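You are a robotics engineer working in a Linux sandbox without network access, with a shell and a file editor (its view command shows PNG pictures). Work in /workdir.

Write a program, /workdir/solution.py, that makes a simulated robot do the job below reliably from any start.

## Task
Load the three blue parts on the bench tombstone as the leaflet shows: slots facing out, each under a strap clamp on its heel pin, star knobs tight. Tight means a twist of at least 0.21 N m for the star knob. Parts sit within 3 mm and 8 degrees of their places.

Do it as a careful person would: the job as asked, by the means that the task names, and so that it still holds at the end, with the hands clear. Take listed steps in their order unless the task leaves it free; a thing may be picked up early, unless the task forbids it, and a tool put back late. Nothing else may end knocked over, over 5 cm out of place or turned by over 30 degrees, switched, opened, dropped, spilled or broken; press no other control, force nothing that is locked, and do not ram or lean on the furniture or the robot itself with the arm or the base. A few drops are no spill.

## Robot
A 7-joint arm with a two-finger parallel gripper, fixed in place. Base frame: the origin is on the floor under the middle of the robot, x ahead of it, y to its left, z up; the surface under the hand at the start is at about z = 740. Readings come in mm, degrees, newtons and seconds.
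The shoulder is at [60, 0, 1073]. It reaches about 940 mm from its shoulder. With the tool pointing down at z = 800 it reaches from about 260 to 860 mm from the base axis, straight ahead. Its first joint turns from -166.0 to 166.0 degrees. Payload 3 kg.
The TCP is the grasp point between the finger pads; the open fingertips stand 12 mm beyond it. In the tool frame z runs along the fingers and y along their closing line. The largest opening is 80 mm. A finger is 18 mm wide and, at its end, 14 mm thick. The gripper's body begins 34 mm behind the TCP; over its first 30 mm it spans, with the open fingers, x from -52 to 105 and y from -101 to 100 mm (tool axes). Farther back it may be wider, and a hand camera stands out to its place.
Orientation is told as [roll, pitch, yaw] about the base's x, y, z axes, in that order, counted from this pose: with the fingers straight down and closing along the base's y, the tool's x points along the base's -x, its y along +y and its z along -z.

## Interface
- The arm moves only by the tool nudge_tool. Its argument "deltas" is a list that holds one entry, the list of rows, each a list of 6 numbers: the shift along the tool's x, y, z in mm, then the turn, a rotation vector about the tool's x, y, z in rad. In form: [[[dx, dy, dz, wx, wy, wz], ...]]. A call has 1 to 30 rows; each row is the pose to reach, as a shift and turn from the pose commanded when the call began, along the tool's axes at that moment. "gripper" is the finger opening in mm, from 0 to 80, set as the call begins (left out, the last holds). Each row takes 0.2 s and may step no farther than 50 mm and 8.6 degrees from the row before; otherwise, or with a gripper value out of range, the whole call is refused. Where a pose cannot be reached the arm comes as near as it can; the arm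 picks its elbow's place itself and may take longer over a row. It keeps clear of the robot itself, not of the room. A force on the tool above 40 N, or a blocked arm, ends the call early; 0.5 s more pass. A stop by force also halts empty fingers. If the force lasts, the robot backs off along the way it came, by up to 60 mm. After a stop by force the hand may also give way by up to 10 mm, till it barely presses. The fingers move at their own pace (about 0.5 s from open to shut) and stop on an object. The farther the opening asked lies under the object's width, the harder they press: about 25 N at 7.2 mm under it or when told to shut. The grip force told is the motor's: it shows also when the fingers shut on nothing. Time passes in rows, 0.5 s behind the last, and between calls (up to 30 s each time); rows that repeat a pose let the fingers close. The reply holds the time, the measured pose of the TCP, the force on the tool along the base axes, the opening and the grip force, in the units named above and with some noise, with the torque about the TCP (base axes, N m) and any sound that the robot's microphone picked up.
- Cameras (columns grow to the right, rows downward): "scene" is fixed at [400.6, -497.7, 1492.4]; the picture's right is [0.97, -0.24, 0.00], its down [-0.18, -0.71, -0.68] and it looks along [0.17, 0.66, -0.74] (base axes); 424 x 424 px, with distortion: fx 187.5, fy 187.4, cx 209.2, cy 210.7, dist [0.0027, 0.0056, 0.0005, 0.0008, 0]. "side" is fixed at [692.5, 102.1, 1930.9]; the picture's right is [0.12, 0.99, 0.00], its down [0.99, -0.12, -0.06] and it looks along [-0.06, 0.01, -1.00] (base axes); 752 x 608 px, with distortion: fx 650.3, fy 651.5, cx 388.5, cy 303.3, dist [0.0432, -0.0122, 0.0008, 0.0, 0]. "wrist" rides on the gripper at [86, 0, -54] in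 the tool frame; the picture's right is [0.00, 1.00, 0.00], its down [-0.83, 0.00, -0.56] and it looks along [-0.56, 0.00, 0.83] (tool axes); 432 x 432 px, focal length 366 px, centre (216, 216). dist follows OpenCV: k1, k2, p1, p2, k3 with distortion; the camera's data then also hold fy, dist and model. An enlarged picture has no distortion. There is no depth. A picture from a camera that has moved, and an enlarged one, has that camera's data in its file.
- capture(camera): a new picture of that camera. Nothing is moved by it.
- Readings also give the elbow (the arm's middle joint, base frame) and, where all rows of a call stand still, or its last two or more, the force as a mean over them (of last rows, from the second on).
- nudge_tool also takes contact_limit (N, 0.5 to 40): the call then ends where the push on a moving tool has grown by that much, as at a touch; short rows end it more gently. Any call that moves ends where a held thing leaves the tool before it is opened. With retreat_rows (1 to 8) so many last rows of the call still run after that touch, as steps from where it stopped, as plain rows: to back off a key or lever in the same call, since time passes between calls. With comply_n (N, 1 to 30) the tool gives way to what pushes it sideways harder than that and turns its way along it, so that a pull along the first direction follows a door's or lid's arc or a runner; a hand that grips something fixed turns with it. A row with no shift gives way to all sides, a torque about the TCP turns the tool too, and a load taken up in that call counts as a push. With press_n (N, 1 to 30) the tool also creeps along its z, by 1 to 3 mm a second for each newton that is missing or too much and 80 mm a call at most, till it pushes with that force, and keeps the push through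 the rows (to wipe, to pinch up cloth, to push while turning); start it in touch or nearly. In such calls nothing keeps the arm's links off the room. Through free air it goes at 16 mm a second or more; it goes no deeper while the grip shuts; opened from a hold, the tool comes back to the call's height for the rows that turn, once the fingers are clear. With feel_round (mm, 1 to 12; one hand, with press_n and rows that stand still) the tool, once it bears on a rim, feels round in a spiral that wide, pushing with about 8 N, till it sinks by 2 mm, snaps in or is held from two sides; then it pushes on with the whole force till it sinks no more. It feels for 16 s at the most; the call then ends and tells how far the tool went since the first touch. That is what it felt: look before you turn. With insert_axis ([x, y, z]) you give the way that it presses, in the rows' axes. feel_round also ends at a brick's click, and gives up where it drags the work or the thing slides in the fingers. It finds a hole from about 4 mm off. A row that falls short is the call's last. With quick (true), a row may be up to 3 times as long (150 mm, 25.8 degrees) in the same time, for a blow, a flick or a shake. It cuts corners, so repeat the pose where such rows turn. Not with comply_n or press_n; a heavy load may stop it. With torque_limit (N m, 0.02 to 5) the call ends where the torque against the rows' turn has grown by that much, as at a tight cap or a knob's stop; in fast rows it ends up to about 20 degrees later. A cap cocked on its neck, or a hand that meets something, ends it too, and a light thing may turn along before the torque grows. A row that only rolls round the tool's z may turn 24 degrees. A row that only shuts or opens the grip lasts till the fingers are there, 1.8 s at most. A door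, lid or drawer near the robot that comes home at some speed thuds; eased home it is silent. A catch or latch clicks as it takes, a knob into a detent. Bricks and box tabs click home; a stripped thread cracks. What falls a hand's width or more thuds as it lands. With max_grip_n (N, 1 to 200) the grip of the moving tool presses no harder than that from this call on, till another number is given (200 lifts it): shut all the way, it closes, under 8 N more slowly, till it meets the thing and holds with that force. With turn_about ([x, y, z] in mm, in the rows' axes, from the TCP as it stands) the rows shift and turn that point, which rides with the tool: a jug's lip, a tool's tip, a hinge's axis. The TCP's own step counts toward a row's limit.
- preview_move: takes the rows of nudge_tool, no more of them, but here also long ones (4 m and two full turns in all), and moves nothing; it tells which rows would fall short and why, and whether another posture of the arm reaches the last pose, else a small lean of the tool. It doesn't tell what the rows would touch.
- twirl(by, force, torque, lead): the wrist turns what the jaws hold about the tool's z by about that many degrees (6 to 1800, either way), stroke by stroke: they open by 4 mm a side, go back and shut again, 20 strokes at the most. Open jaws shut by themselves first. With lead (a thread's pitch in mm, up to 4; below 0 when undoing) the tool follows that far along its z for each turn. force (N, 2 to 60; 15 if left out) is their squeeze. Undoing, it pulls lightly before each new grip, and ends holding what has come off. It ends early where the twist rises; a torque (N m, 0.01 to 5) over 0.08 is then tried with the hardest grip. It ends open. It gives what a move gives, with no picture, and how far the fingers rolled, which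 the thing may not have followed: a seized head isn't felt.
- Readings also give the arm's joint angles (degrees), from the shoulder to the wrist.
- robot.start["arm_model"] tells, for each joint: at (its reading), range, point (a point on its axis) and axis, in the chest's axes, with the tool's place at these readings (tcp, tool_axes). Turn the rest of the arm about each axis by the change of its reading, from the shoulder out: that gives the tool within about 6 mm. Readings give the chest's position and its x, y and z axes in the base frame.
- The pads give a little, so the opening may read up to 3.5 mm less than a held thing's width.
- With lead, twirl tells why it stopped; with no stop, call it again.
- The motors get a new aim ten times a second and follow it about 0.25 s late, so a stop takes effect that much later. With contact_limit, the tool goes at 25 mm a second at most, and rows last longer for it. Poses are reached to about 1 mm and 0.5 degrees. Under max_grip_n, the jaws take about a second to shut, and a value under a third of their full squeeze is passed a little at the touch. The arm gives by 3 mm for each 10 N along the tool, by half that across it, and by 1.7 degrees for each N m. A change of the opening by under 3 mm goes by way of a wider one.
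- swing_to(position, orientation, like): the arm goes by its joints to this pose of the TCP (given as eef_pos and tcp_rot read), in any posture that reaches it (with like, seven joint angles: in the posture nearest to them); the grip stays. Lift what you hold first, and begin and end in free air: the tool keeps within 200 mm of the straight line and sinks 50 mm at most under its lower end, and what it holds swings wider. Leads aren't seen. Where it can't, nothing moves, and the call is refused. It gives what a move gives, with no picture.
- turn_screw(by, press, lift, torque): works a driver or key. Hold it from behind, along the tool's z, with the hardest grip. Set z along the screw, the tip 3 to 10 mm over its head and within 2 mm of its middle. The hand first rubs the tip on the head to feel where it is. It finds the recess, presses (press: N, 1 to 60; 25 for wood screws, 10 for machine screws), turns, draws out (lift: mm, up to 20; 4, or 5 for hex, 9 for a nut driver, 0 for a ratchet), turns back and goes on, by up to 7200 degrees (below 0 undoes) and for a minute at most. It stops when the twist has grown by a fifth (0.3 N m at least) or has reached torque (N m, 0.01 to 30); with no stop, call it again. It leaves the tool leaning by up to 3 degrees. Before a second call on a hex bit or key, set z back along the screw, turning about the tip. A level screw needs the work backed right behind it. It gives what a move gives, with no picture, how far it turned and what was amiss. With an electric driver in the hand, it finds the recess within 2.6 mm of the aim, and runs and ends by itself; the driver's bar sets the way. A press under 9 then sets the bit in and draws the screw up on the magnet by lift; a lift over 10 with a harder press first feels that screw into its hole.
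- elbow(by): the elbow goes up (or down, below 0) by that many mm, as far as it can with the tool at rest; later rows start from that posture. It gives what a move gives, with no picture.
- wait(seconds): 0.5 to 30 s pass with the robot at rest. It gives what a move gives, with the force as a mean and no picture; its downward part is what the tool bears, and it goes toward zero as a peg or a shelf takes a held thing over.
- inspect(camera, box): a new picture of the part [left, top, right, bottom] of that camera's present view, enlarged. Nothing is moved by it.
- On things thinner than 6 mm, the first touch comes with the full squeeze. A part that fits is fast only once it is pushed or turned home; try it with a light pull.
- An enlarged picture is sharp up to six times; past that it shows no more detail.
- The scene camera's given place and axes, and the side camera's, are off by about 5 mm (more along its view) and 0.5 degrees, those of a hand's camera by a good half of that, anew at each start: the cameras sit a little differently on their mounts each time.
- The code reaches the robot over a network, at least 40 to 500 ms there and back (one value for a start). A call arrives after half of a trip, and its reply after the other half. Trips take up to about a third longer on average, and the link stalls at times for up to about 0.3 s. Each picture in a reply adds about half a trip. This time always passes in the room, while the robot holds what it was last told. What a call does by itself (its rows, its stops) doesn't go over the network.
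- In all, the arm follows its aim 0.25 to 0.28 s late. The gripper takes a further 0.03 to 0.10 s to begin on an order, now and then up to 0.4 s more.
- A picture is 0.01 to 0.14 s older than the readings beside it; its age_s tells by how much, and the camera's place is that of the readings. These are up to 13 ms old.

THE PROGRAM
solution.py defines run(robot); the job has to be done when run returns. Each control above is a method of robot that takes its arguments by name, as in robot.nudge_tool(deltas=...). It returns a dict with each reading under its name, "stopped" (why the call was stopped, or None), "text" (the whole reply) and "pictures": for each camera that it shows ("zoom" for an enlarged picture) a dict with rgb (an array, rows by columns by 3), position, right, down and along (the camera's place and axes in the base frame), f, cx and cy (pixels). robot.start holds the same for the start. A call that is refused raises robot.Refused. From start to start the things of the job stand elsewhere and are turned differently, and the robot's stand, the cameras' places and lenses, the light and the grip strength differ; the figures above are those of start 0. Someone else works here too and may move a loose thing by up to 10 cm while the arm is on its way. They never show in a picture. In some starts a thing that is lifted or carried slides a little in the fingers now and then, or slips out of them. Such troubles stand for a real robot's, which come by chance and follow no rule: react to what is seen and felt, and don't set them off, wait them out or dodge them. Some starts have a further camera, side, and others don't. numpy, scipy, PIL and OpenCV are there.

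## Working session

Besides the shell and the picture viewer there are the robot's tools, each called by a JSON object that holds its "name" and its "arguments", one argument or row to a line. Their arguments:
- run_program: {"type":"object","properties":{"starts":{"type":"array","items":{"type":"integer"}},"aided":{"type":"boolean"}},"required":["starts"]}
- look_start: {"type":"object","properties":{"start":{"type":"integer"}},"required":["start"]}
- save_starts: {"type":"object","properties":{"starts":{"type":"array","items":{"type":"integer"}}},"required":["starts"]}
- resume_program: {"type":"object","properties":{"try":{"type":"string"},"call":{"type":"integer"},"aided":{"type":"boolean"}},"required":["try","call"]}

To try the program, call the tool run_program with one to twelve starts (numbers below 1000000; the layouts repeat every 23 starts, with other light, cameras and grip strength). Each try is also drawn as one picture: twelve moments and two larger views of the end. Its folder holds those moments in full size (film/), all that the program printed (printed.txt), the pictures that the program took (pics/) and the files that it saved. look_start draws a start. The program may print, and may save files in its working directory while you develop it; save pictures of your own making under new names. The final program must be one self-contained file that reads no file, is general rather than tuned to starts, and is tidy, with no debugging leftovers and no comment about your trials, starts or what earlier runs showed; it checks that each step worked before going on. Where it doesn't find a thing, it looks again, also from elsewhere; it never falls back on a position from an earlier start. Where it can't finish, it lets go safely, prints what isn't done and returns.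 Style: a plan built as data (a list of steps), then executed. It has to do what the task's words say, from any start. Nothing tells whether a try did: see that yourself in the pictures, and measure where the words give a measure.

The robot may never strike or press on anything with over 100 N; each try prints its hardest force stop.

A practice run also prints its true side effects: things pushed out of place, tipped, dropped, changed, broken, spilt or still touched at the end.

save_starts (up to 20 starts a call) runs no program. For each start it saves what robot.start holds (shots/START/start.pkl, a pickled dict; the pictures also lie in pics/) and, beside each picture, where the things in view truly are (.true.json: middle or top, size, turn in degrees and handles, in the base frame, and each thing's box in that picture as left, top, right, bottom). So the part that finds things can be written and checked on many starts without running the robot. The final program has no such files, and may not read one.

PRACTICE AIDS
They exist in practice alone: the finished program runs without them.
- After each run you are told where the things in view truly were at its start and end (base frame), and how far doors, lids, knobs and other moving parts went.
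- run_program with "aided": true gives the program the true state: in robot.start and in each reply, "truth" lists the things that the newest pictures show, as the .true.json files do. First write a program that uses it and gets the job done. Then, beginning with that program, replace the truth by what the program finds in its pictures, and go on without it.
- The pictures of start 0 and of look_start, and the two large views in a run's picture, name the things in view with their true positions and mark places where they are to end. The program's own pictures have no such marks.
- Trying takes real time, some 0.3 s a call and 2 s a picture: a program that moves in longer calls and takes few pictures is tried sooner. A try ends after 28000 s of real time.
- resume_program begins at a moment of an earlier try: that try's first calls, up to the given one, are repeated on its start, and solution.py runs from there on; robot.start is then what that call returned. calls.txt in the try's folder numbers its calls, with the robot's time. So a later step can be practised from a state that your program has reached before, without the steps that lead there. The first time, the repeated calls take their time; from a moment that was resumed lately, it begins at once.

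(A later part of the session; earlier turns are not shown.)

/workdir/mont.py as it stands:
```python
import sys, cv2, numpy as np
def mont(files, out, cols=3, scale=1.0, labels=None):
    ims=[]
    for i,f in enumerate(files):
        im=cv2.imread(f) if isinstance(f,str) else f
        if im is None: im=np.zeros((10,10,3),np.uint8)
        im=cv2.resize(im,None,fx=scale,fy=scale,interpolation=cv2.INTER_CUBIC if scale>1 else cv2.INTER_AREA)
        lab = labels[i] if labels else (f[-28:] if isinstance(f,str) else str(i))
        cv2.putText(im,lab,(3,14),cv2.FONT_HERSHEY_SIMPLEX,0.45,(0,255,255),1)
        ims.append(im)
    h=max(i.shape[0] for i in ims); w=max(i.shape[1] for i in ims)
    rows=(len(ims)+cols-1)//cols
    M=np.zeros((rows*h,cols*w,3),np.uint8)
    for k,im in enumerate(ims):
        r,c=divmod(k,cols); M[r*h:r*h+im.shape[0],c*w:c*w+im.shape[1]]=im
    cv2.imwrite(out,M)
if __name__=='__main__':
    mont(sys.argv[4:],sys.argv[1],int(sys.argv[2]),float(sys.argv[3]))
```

View /workdir/v/a.png

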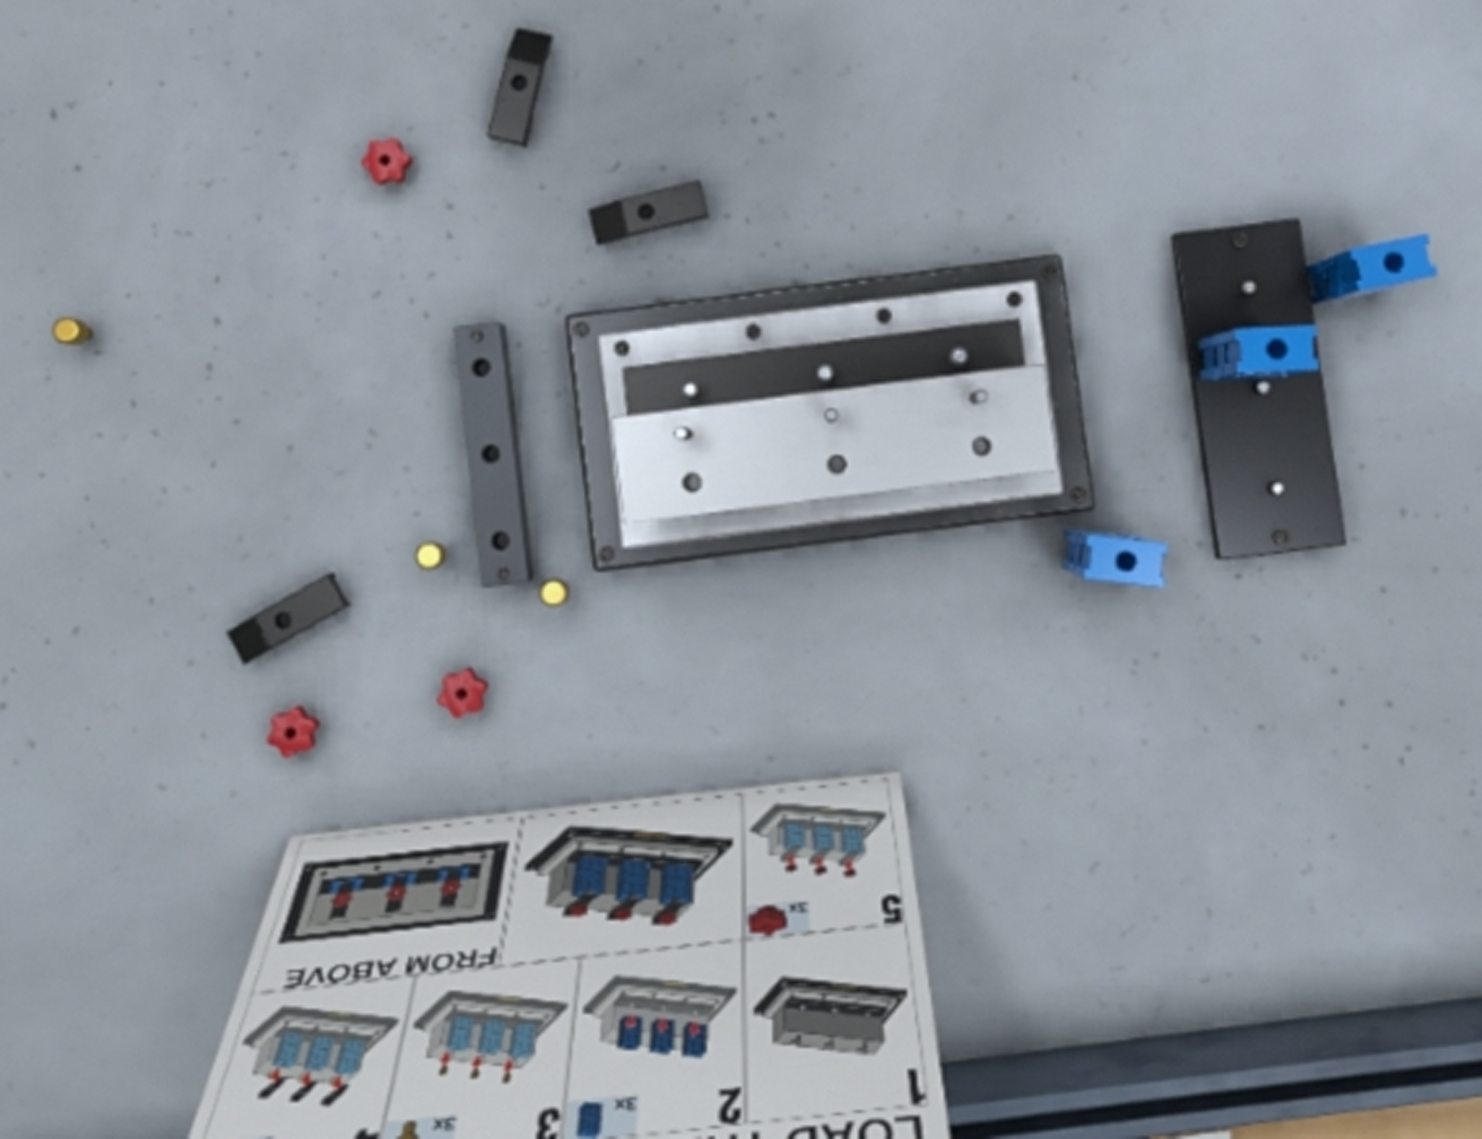

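View /workdir/v/b.png

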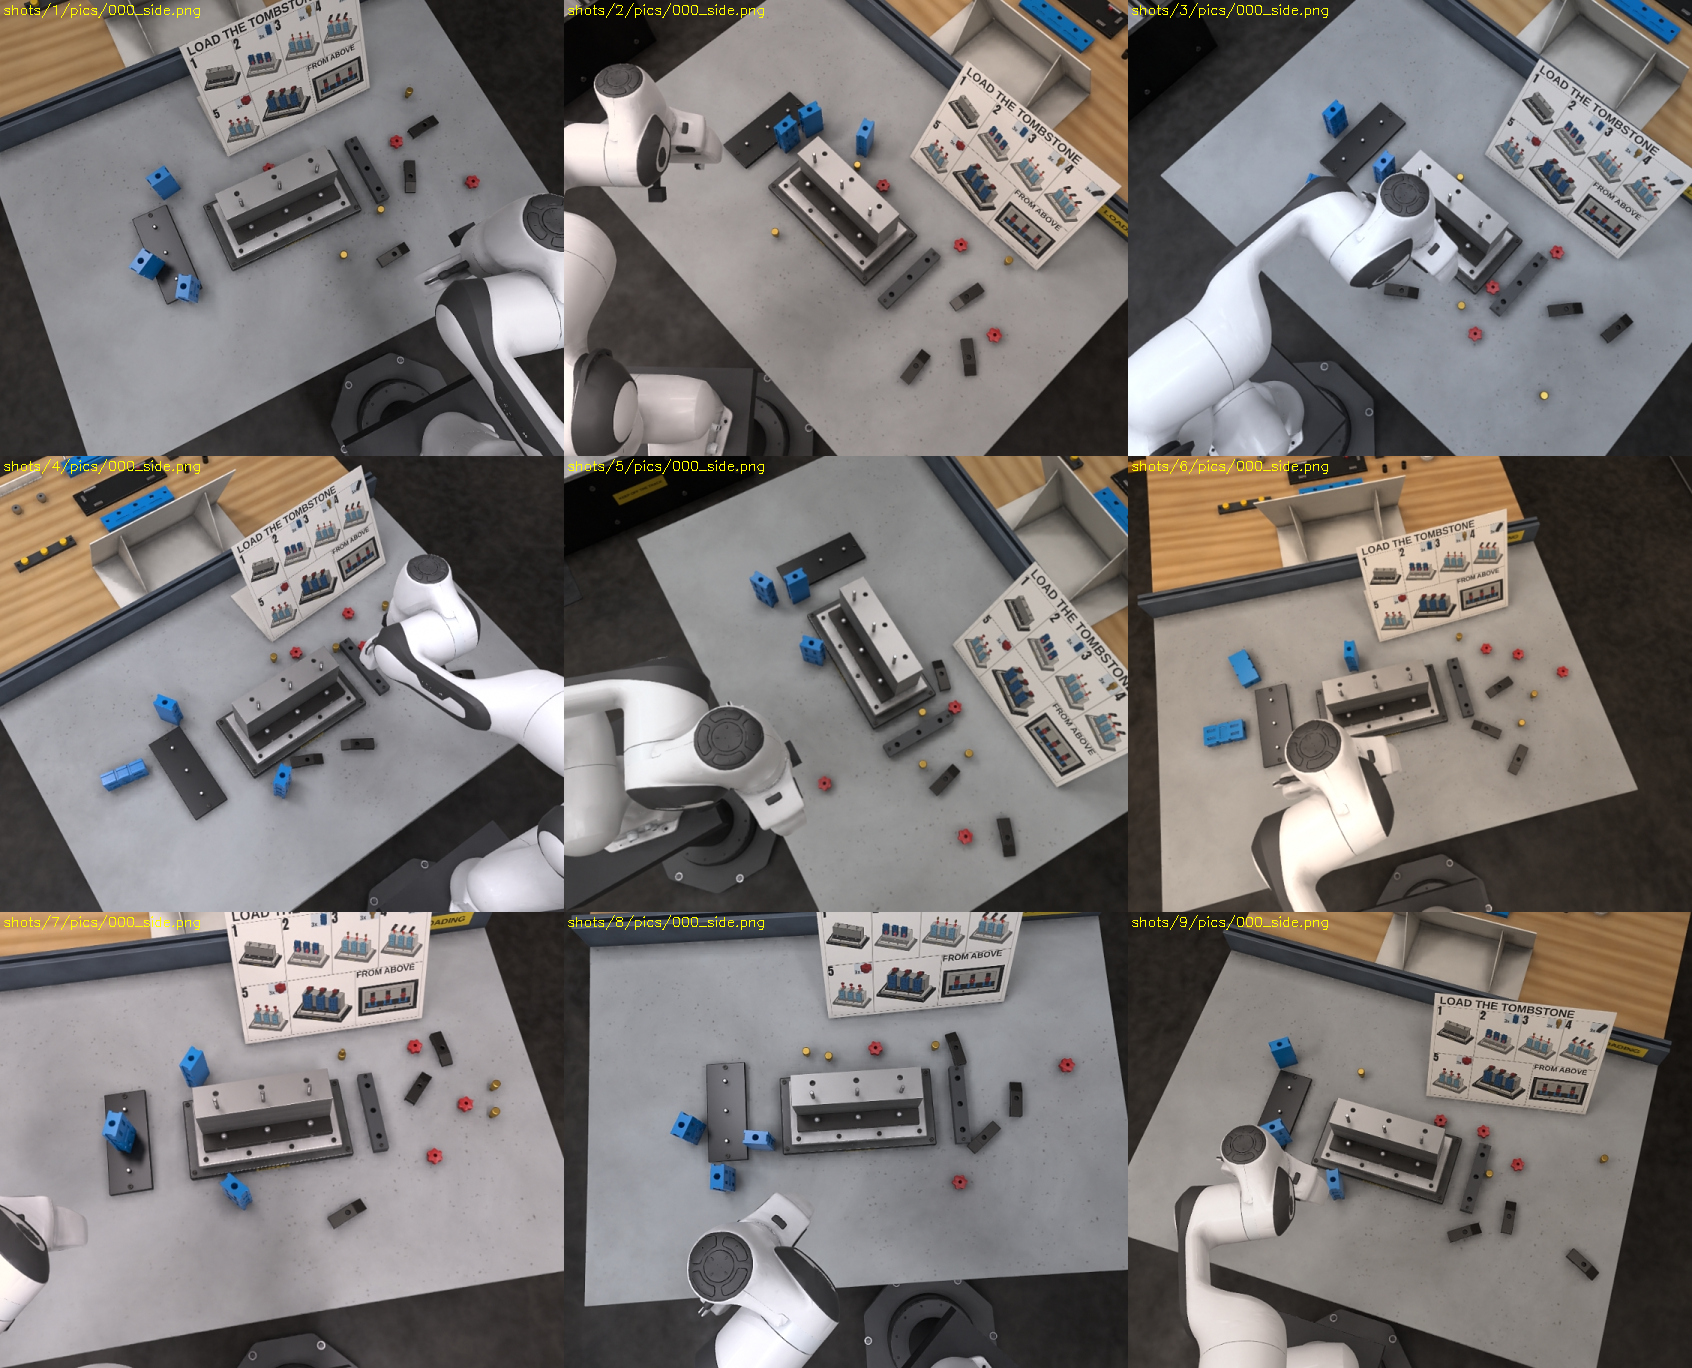

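```bash
cd /workdir; python3 - <<'E'
import json
for s in range(30):
    T=json.load(open(f'shots/{s}/pics/000_side.true.json'))['things']
    T2=json.load(open(f'shots/{s}/pics/000_scene.true.json'))['things']
    print('start',s,len(T),len(T2))
    for n in ['blue part','heel pin','strap clamp','star knob']:
        print('   ',n[:5],' | '.join(f"{t['centre'][0]:.0f},{t['centre'][1]:.0f},{t['centre'][2]:.0f} y{t['yaw']:.0f}"+(f" T{t['tilt']} {t['size']}" if t['tilt'] or t['size'][2] not in (104,34,16,21) else '') for t in T if t['name']==n))
    o=[t for t in T if t['name'] not in ['blue part','heel pin','strap clamp','star knob']]
    if o: print(o)
E
python3 mont.py v/b.png 4 0.62 shots/{10,11,12,13,14,15,16,17,18,19,20,21,22,23,24,25}/pics/000_side.png
```

```text
start 0 12 12
    blue  780,286,792 y-103 | 611,483,792 y-86 | 658,397,804 y86
    heel  759,-91,757 y-56 | 541,-400,757 y15 | 724,-172,757 y29
    strap 505,1,748 y7 | 404,-79,748 y-110 | 755,-279,748 y22
    star  820,-163,750 y-80 | 831,-280,750 y-17 | 448,-176,750 y-90
start 1 12 12
    blue  879,345,792 y102 | 616,387,804 y-31 | 707,449,804 y122
    heel  850,-321,757 y117 | 600,-103,757 y-148 | 539,29,757 y-158
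    strap 490,-83,748 y6 | 753,-315,748 y7 | 648,-216,748 y-116
    star  744,-229,750 y-24 | 816,96,750 y-130 | 567,-346,750 y-49
start 2 12 12
    blue  726,-373,792 y159 | 732,-177,792 y-44 | 775,-235,792 y122
    heel  481,-161,757 y31 | 424,-718,757 y101 | 663,-355,757 y97
    strap 199,-617,748 y-85 | 175,-497,748 y52 | 338,-619,748 y-145
    star  249,-677,750 y-38 | 463,-609,750 y-69 | 614,-420,750 y38
start 3 12 12
    blue  666,388,792 y1 | 650,203,792 y5 | 478,299,766 y-76 T90 [52.0, 28.0, 104.0]
    heel  497,-427,757 y-110 | 526,-159,757 y118 | 767,55,757 y-63
    strap 688,-345,748 y48 | 459,-28,748 y34 | 735,-461,748 y80
    star  782,-244,750 y122 | 499,-224,750 y97 | 611,-184,750 y-133
start 4 12 12
    blue  753,539,766 y80 T90 [52.0, 28.0, 104.0] | 514,238,792 y-55 | 828,369,792 y33
    heel  744,-93,757 y-112 | 773,-284,757 y163 | 814,61,757 y30
    strap 534,151,748 y-25 | 496,21,748 y147 | 495,-316,748 y-26
    star  814,-189,750 y120 | 795,1,750 y51 | 705,-160,750 y52
start 5 12 12
    blue  504,333,792 y-63 | 534,122,792 y-47 | 582,300,792 y-179
    heel  628,-245,757 y104 | 692,-138,757 y-175 | 735,-275,757 y-7
    strap 709,-472,748 y-24 | 658,-298,748 y105 | 790,-75,748 y163
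    star  407,-170,750 y-55 | 627,-425,750 y-12 | 772,-164,750 y-6
start 6 12 12
    blue  867,374,754 y108 T90 [52.0, 28.0, 104.0] | 686,445,754 y-1 T90 [52.0, 28.0, 104.0] | 813,61,792 y168
    heel  513,-359,757 y166 | 813,-264,757 y69 | 585,-422,757 y-179
    strap 634,-337,748 y-161 | 523,-263,748 y143 | 421,-322,748 y-132
    star  634,-530,750 y-27 | 759,-334,750 y-43 | 719,-422,750 y51
start 7 12 12
    blue  680,261,804 y-18 | 518,40,792 y-138 | 805,95,792 y144
    heel  613,-533,757 y25 | 810,-236,757 y-142 T180 [18.0, 18.0, 34.0] | 675,-553,757 y-118
    strap 703,-390,748 y47 | 449,-177,748 y22 | 790,-465,748 y-83
    star  539,-384,750 y52 | 645,-480,750 y-78 | 802,-403,750 y89
start 8 12 12
    blue  727,-120,792 y38 | 862,-37,792 y-71 | 730,-7,792 y-48
    heel  795,-344,757 y-93 | 580,-552,757 y-65 | 749,-370,757 y53
    strap 541,-584,748 y57 | 359,-582,748 y38 | 358,-464,748 y175
    star  682,-458,750 y94 | 322,-718,750 y101 | 336,-347,750 y-76
start 9 12 12
    blue  776,348,792 y127 | 481,98,792 y-155 | 558,279,804 y-49
    heel  750,-520,757 y-50 | 626,-255,757 y-108 | 795,142,757 y31
    strap 470,-236,748 y34 | 481,-529,748 y-27 | 539,-330,748 y95
    star  734,-211,750 y139 | 730,-97,750 y-127 | 674,-317,750 y-67
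start 10 12 12
    blue  556,488,792 y27 | 789,277,792 y52 | 863,333,766 y162 T90 [52.0, 28.0, 104.0]
    heel  721,-169,757 y-30 | 419,-197,757 y93 | 729,-84,757 y-113
    strap 544,92,748 y-170 | 676,-271,748 y-61 | 646,-437,748 y95
    star  814,77,750 y137 | 841,-285,750 y56 | 810,-58,750 y43
start 11 12 12
    blue  612,301,804 y99 | 783,192,792 y-107 | 736,375,754 y4 T90 [52.0, 28.0, 104.0]
    heel  423,-238,757 y-179 | 734,-22,757 y-71 | 812,24,757 y1
    strap 477,-539,748 y-51 | 532,-416,748 y-109 | 734,-382,748 y7
    star  611,-232,750 y-127 | 398,-143,750 y171 | 496,-178,750 y98
start 12 12 12
    blue  663,-281,792 y143 | 565,-145,792 y6 | 811,-281,804 y-92
    heel  412,-278,749 y18 T90 [18.0, 18.0, 34.0] | 97,-765,757 y-166 | 207,-593,757 y147
    strap 220,-687,748 y131 | 319,-292,748 y167 | 537,-578,748 y105
    star  329,-812,750 y-141 | 174,-767,750 y127 | 335,-647,750 y-159
start 13 12 12
    blue  535,434,792 y-153 | 576,322,804 y-110 | 814,356,754 y-69 T90 [52.0, 28.0, 104.0]
    heel  716,-54,757 y-128 | 749,46,749 y87 T90 [18.0, 18.0, 34.0] | 789,-301,757 y-19
    strap 665,-235,748 y-45 | 399,-60,748 y-175 | 683,-351,748 y-96
    star  560,-385,750 y103 | 703,-425,750 y-137 | 629,-425,750 y152
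start 14 12 12
    blue  614,340,804 y-18 | 823,382,766 y-5 T90 [52.0, 28.0, 104.0] | 464,300,792 y9
    heel  733,108,757 y72 | 506,4,757 y71 | 441,-189,757 y54
    strap 749,-249,748 y-46 | 620,-419,748 y-46 | 464,-127,748 y-122
    star  745,-341,750 y-171 | 769,-108,750 y59 | 544,-370,750 y-128
start 15 12 12
    blue  708,387,804 y-134 | 638,399,804 y-125 | 813,184,792 y-112
    heel  865,-81,757 y60 | 820,112,757 y116 | 628,-151,757 y-124
    strap 644,-223,748 y-12 | 726,-219,748 y66 | 783,-347,748 y-105
    star  539,72,750 y-35 | 505,-274,750 y-146 | 731,-407,750 y-87
start 16 12 12
    blue  671,406,804 y-66 | 781,310,792 y135 | 794,122,792 y125
    heel  703,-211,757 y-83 | 722,18,757 y-178 | 698,-270,757 y-149
    strap 419,-151,748 y-46 | 730,-390,748 y-98 | 533,-213,748 y-153
    star  472,70,750 y-135 | 596,-365,750 y-11 | 470,-393,750 y-165
start 17 12 12
    blue  706,250,804 y54 | 512,131,754 y130 T90 [52.0, 28.0, 104.0] | 793,121,792 y91
    heel  636,-247,757 y-15 | 764,-157,757 y161 | 615,-307,757 y-135
    strap 706,-477,748 y172 | 505,-405,748 y-72 | 811,-248,748 y60
    star  840,-63,750 y74 | 666,-369,750 y161 | 528,-192,750 y93
start 18 12 12
    blue  656,274,792 y-152 | 756,295,792 y12 | 675,450,792 y-9
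    heel  722,-123,757 y-52 | 431,128,757 y-6 | 536,-227,757 y-9
    strap 682,-241,748 y-7 | 385,-86,748 y-15 | 688,-466,748 y90
    star  560,-346,750 y-21 | 456,-83,750 y-31 | 636,-403,750 y122
start 19 12 12
    blue  757,314,792 y-79 | 674,328,792 y-142 | 680,505,792 y-173
    heel  496,18,757 y-104 | 795,-106,757 y32 | 547,-136,757 y156
    strap 793,-50,748 y-94 | 752,-409,748 y62 | 522,-72,748 y58
    star  783,-152,750 y-175 | 795,160,750 y101 | 451,-204,750 y7
start 20 12 12
    blue  702,332,792 y-178 | 626,506,792 y165 | 534,288,792 y-109
    heel  462,-201,757 y-43 | 515,224,757 y-34 | 779,-236,757 y25
    strap 802,-3,748 y78 | 697,-243,748 y12 | 807,-106,748 y-132
    star  606,-230,750 y97 | 646,-335,750 y-140 | 798,-340,750 y-1
start 21 12 12
    blue  449,446,766 y18 T90 [52.0, 28.0, 104.0] | 630,361,775 y-162 T69 [52.0, 28.0, 104.0] | 761,398,792 y93
    heel  772,149,757 y117 | 508,2,757 y-5 | 602,-135,757 y-6
    strap 652,-184,748 y86 | 449,-77,748 y6 | 628,-334,748 y24
    star  786,-52,750 y-180 | 805,-277,750 y-155 | 746,-128,750 y118
start 22 12 12
    blue  607,419,754 y155 T90 [52.0, 28.0, 104.0] | 534,373,754 y0 T90 [52.0, 28.0, 104.0] | 741,130,792 y131
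    heel  447,-175,757 y158 | 484,-48,757 y-143 | 476,-265,749 y89 T90 [18.0, 18.0, 34.0]
    strap 346,-276,748 y22 | 453,-356,748 y170 | 617,-563,748 y40
    star  674,-370,750 y-121 | 779,-469,750 y-125 | 504,-375,750 y91
start 23 12 12
    blue  780,286,792 y-103 | 611,483,792 y-86 | 658,397,804 y86
    heel  759,-91,757 y-56 | 541,-400,757 y15 | 724,-172,757 y29
    strap 505,1,748 y7 | 404,-79,748 y-110 | 755,-279,748 y22
    star  820,-163,750 y-80 | 831,-280,750 y-17 | 448,-176,750 y-90
start 24 12 12
    blue  879,345,792 y102 | 616,387,804 y-31 | 707,449,804 y122
    heel  850,-321,757 y117 | 600,-103,757 y-148 | 539,29,757 y-158
    strap 490,-83,748 y6 | 753,-315,748 y7 | 648,-216,748 y-116
    star  744,-229,750 y-24 | 816,96,750 y-130 | 567,-346,750 y-49
start 25 12 12
    blue  726,-373,792 y159 | 732,-177,792 y-44 | 775,-235,792 y122
    heel  481,-161,757 y31 | 424,-718,757 y101 | 663,-355,757 y97
    strap 199,-617,748 y-85 | 175,-497,748 y52 | 338,-619,748 y-145
    star  249,-677,750 y-38 | 463,-609,750 y-69 | 614,-420,750 y38
start 26 12 12
    blue  666,388,792 y1 | 650,203,792 y5 | 478,299,766 y-76 T90 [52.0, 28.0, 104.0]
    heel  497,-427,757 y-110 | 526,-159,757 y118 | 767,55,757 y-63
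    strap 688,-345,748 y48 | 459,-28,748 y34 | 735,-461,748 y80
    star  782,-244,750 y122 | 499,-224,750 y97 | 611,-184,750 y-133
start 27 12 12
    blue  753,539,766 y80 T90 [52.0, 28.0, 104.0] | 514,238,792 y-55 | 828,369,792 y33
    heel  744,-93,757 y-112 | 773,-284,757 y163 | 814,61,757 y30
    strap 534,151,748 y-25 | 496,21,748 y147 | 495,-316,748 y-26
    star  814,-189,750 y120 | 795,1,750 y51 | 705,-160,750 y52
start 28 12 12
    blue  504,333,792 y-63 | 534,122,792 y-47 | 582,300,792 y-179
    heel  628,-245,757 y104 | 692,-138,757 y-175 | 735,-275,757 y-7
    strap 709,-472,748 y-24 | 658,-298,748 y105 | 790,-75,748 y163
    star  407,-170,750 y-55 | 627,-425,750 y-12 | 772,-164,750 y-6
start 29 12 12
    blue  867,374,754 y108 T90 [52.0, 28.0, 104.0] | 686,445,754 y-1 T90 [52.0, 28.0, 104.0] | 813,61,792 y168
    heel  513,-359,757 y166 | 813,-264,757 y69 | 585,-422,757 y-179
    strap 634,-337,748 y-161 | 523,-263,748 y143 | 421,-322,748 y-132
    star  634,-530,750 y-27 | 759,-334,750 y-43 | 719,-422,750 y51
```

View /workdir/v/b.png

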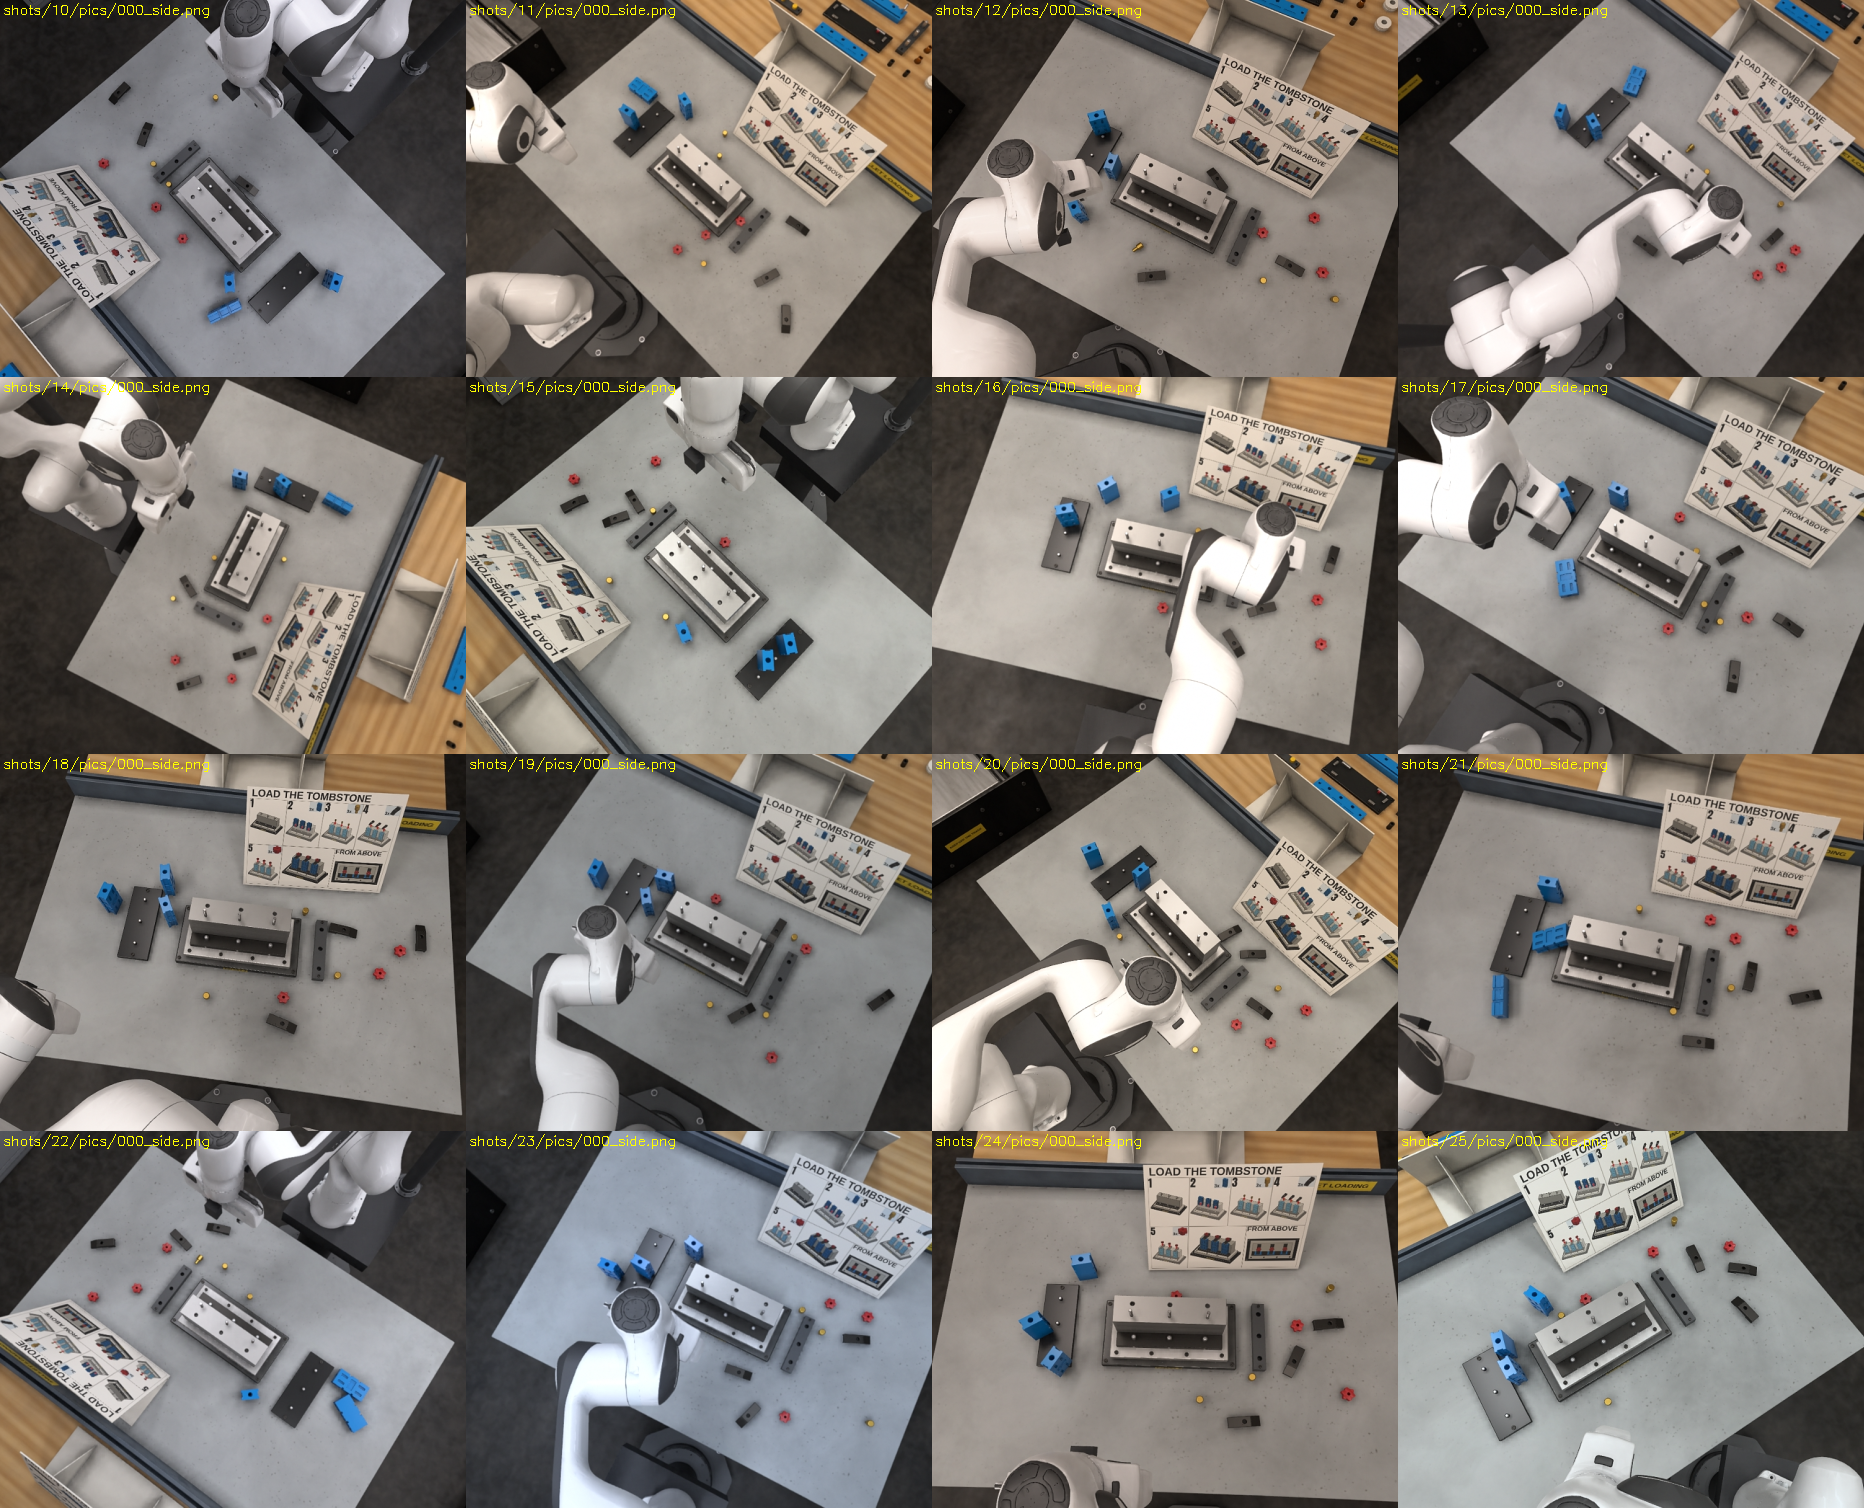

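```bash
cd /workdir; cat > base.py <<'E'
import numpy as np, cv2, pickle
from scipy.spatial.transform import Rotation as Rot
R0=np.diag([-1.,1.,-1.])
def rot_of(rpy): return Rot.from_euler('xyz',rpy,degrees=True).as_matrix()@R0
def rpy_of(R): return Rot.from_matrix(R@R0.T).as_euler('xyz',degrees=True)
def Rz(a): return Rot.from_euler('z',a,degrees=True).as_matrix()
def Ry(a): return Rot.from_euler('y',a,degrees=True).as_matrix()
def Rx(a): return Rot.from_euler('x',a,degrees=True).as_matrix()
class Arm:
    def __init__(s,robot):
        s.r=robot; s.last=robot.start
        s.p=np.array(s.last['eef_pos'],float); s.R=rot_of(s.last['tcp_rot'])
    def meas(s): return np.array(s.last['eef_pos'],float), rot_of(s.last['tcp_rot'])
    def go(s,p,R=None,step=45,astep=8,hold=0,**kw):
        R=s.R if R is None else R
        p=np.array(p,float)
        while True:
            d=s.R.T@(p-s.p); w=Rot.from_matrix(s.R.T@R).as_rotvec()
            n=max(1,int(np.ceil(max(np.linalg.norm(d)/step,np.degrees(np.linalg.norm(w))/astep))))
            m=min(n,30-hold)
            rows=[list(np.r_[d,w]*k/n) for k in range(1,m+1)]
            rows+= [rows[-1]]*hold
            s.last=s.r.nudge_tool(deltas=[[[float(x) for x in r] for r in rows]],**kw)
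            if s.last['stopped']:
                s.p,s.R=s.meas(); return s.last
            s.p=s.p+s.R@d*m/n; s.R=s.R@Rot.from_rotvec(w*m/n).as_matrix()
            if m==n: return s.last
CAMP=np.array([86,0,-54.]); CAMA=np.array([-0.5619,0,0.8272])
def look_pose(target,dist,yaw,pitch):
    R=Rz(yaw)@Ry(pitch)@R0
    c=np.array(target,float)-R@CAMA*dist
    return c-R@CAMP,R
E
cat > solution.py <<'E'
exec(open('/workdir/base.py').read())
def run(robot):
    a=Arm(robot)
    def snap(name,box=None):
        r=robot.capture(camera='wrist'); print(name,r['text'])
        if box: 
            r=robot.inspect(camera='wrist',box=box); print({k:v for k,v in r['pictures']['zoom'].items() if k!='rgb'}, r['pictures']['zoom']['rgb'].shape)
    r=a.go(*look_pose([980,-130,850],330,-5,-25)); print(r['text'],r['pictures'].keys())
    snap('leaf')
    for b in ([0,0,216,216],[216,0,432,216],[0,150,216,366],[216,150,432,366],[108,80,324,296]):
        robot.inspect(camera='wrist',box=b)
    a.go(*look_pose([660,80,800],330,0,0)); snap('tomb',[60,100,372,330])
    a.go(*look_pose([660,80,800],330,0,30)); snap('tomb',[60,100,372,330])
    a.go(*look_pose([640,440,800],250,0,0)); snap('part',[108,108,324,324])
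    a.go(*look_pose([640,440,800],250,60,0)); snap('part',[108,108,324,324])
    a.go(*look_pose([640,440,800],350,0,0))
    a.go(*look_pose([541,-400,757],350,0,0))
    a.go(*look_pose([541,-400,757],190,0,-15)); snap('pin',[166,166,266,266])
    a.go(*look_pose([448,-176,750],190,0,-15)); snap('knob',[166,166,266,266])
    a.go(*look_pose([404,-79,750],190,0,0)); snap('strap',[108,108,324,324])
E
```

```text
(no output)
```

{"name": "run_program", "arguments": {
  "starts": [0],
  "aided": true
}}

```text
start 0: the program ran to its end; ended at 27 s after 30 calls; force stops 0; side effects: none; picture: runs/003_start0/film.png
truly, at the start (base frame, mm): blue part middle [780.0, 286.0, 792.0], turned -103.0 degrees; heel pin middle [759.0, -91.0, 757.0], turned -56.0 degrees; strap clamp middle [505.0, 1.0, 748.0], turned 7.0 degrees; blue part middle [611.0, 483.0, 792.0], turned -86.0 degrees; heel pin middle [541.0, -400.0, 757.0], turned 15.0 degrees; strap clamp middle [404.0, -79.0, 748.0], turned -110.0 degrees; blue part middle [658.0, 397.0, 804.0], turned 86.0 degrees; heel pin middle [724.0, -172.0, 757.0], turned 29.0 degrees; strap clamp middle [755.0, -279.0, 748.0], turned 22.0 degrees; star knob middle [820.0, -163.0, 750.0], turned -80.0 degrees; star knob middle [831.0, -280.0, 750.0], turned -17.0 degrees; star knob middle [448.0, -176.0, 750.0], turned -90.0 degrees
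truly, at the end (base frame, mm): blue part middle [780.0, 286.0, 792.0], turned -103.0 degrees; heel pin middle [759.0, -91.0, 757.0], turned -56.0 degrees; strap clamp middle [505.0, 1.0, 748.0], turned 7.0 degrees; blue part middle [611.0, 483.0, 792.0], turned -86.0 degrees; heel pin middle [541.0, -400.0, 757.0], turned 15.0 degrees; strap clamp middle [404.0, -79.0, 748.0], turned -110.0 degrees; blue part middle [658.0, 397.0, 804.0], turned 86.0 degrees; heel pin middle [724.0, -172.0, 757.0], turned 29.0 degrees; strap clamp middle [755.0, -279.0, 748.0], turned 22.0 degrees; star knob middle [820.0, -163.0, 750.0], turned -80.0 degrees; star knob middle [831.0, -280.0, 750.0], turned -17.0 degrees; star knob middle [448.0, -176.0, 750.0], turned -90.0 degrees
clock: 4.6
eef_pos: [797.7, -108.9, 1005.5]
tcp_rot: [0.0, -25.2, -5.0]
ft_force: [0.2, 0.5, -0.1]
wrist_torque: [-0.01, -0.02, -0.01]
gripper_width: 80.0
finger_force: 0.0
joint angles: [10.3, 29.4, -21.1, 97.9, 21.2, 30.5, -17.1]
elbow: [282.0, 11.9, 1310.7]
joints allow a turn about the tool's z of: [150.0, -230.0]
chest position: [-0.0, -0.1, 1073.1]
chest axes: [[1.0, 0.0, 0.0], [0.0, 1.0, 0.0], [0.0, 0.0, 1.0]] dict_keys([])
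leaf taken
tomb taken
{'position': array([ 474.7,   82.5, 1073.7]), 'right': array([-9.0e-04,  1.0e+00,  1.7e-03]), 'down': array([ 8.271e-01, -1.000e-04,  5.620e-01]), 'along': array([ 0.562 ,  0.0019, -0.8271]), 'f': 507.0, 'cx': 216.0, 'cy': 217.4, 'age_s': 0.035} (432, 432, 3)
tomb taken
{'position': array([ 637.9,   78.9, 1128.5]), 'right': array([-2.9e-03,  1.0e+00, -3.0e-04]), 'down': array([0.9974, 0.0029, 0.0715]), 'along': array([ 0.0714, -0.    , -0.9974]), 'f': 507.0, 'cx': 216.0, 'cy': 217.4, 'age_s': 0.02} (432, 432, 3)
part taken
{'position': array([ 498.5,  440.5, 1006.8]), 'right': array([ 1.5e-03,  1.0e+00, -2.0e-04]), 'down': array([ 0.8269, -0.001 ,  0.5624]), 'along': array([ 0.5624, -0.0011, -0.8269]), 'f': 732.3, 'cx': 216.0, 'cy': 216.0, 'age_s': 0.037} (432, 432, 3)
part taken
{'position': array([ 571.8,  317.6, 1007.1]), 'right': array([-0.8659,  0.5002, -0.0023]), 'down': array([0.4126, 0.7169, 0.5621]), 'along': array([ 0.2827,  0.4858, -0.8271]), 'f': 732.3, 'cx': 216.0, 'cy': 216.0, 'age_s': 0.046} (432, 432, 3)
pin taken
{'position': array([ 397.1, -400.2,  880.3]), 'right': array([0.0044, 1.    , 0.0021]), 'down': array([ 0.6554, -0.0045,  0.7552]), 'along': array([ 0.7552, -0.0019, -0.6555]), 'f': 1581.8, 'cx': 216.0, 'cy': 216.0, 'age_s': 0.046} (432, 432, 3)
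knob taken
{'position': array([ 307.1, -179.2,  872.1]), 'right': array([0.0053, 1.    , 0.0011]), 'down': array([ 0.6545, -0.0043,  0.7561]), 'along': array([ 0.756 , -0.0033, -0.6545]), 'f': 1581.8, 'cx': 216.0, 'cy': 216.0, 'age_s': 0.044} (432, 432, 3)
strap taken
{'position': array([300.4, -79.4, 905.3]), 'right': array([ 0.0018,  1.    , -0.0045]), 'down': array([0.8267, 0.0011, 0.5627]), 'along': array([ 0.5627, -0.0047, -0.8267]), 'f': 732.3, 'cx': 216.0, 'cy': 216.0, 'age_s': 0.05} (432, 432, 3)
```

```bash
cd /workdir; ls runs/003_start0 runs/003_start0/pics | head -60; cd runs/003_start0/pics; python3 /workdir/mont.py /workdir/v/a.png 3 1.4 $(ls *.png | grep -v '^000' | head -6);  python3 /workdir/mont.py /workdir/v/b.png 4 1.1 $(ls *.png | grep -v '^000' | tail -n +7)
```

```text
runs/003_start0:
calls.txt
film
film.png
pics
printed.txt
solution.py

runs/003_start0/pics:
000_scene.json
000_scene.png
000_side.json
000_side.png
000_wrist.json
000_wrist.png
002_wrist.json
002_wrist.png
003_zoom.json
003_zoom.png
004_zoom.json
004_zoom.png
005_zoom.json
005_zoom.png
006_zoom.json
006_zoom.png
007_zoom.json
007_zoom.png
010_wrist.json
010_wrist.png
011_zoom.json
011_zoom.png
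013_wrist.json
013_wrist.png
014_zoom.json
014_zoom.png
017_wrist.json
017_wrist.png
018_zoom.json
018_zoom.png
020_wrist.json
020_wrist.png
021_zoom.json
021_zoom.png
026_wrist.json
026_wrist.png
027_zoom.json
027_zoom.png
029_wrist.json
029_wrist.png
030_zoom.json
030_zoom.png
033_wrist.json
033_wrist.png
034_zoom.json
034_zoom.png
```

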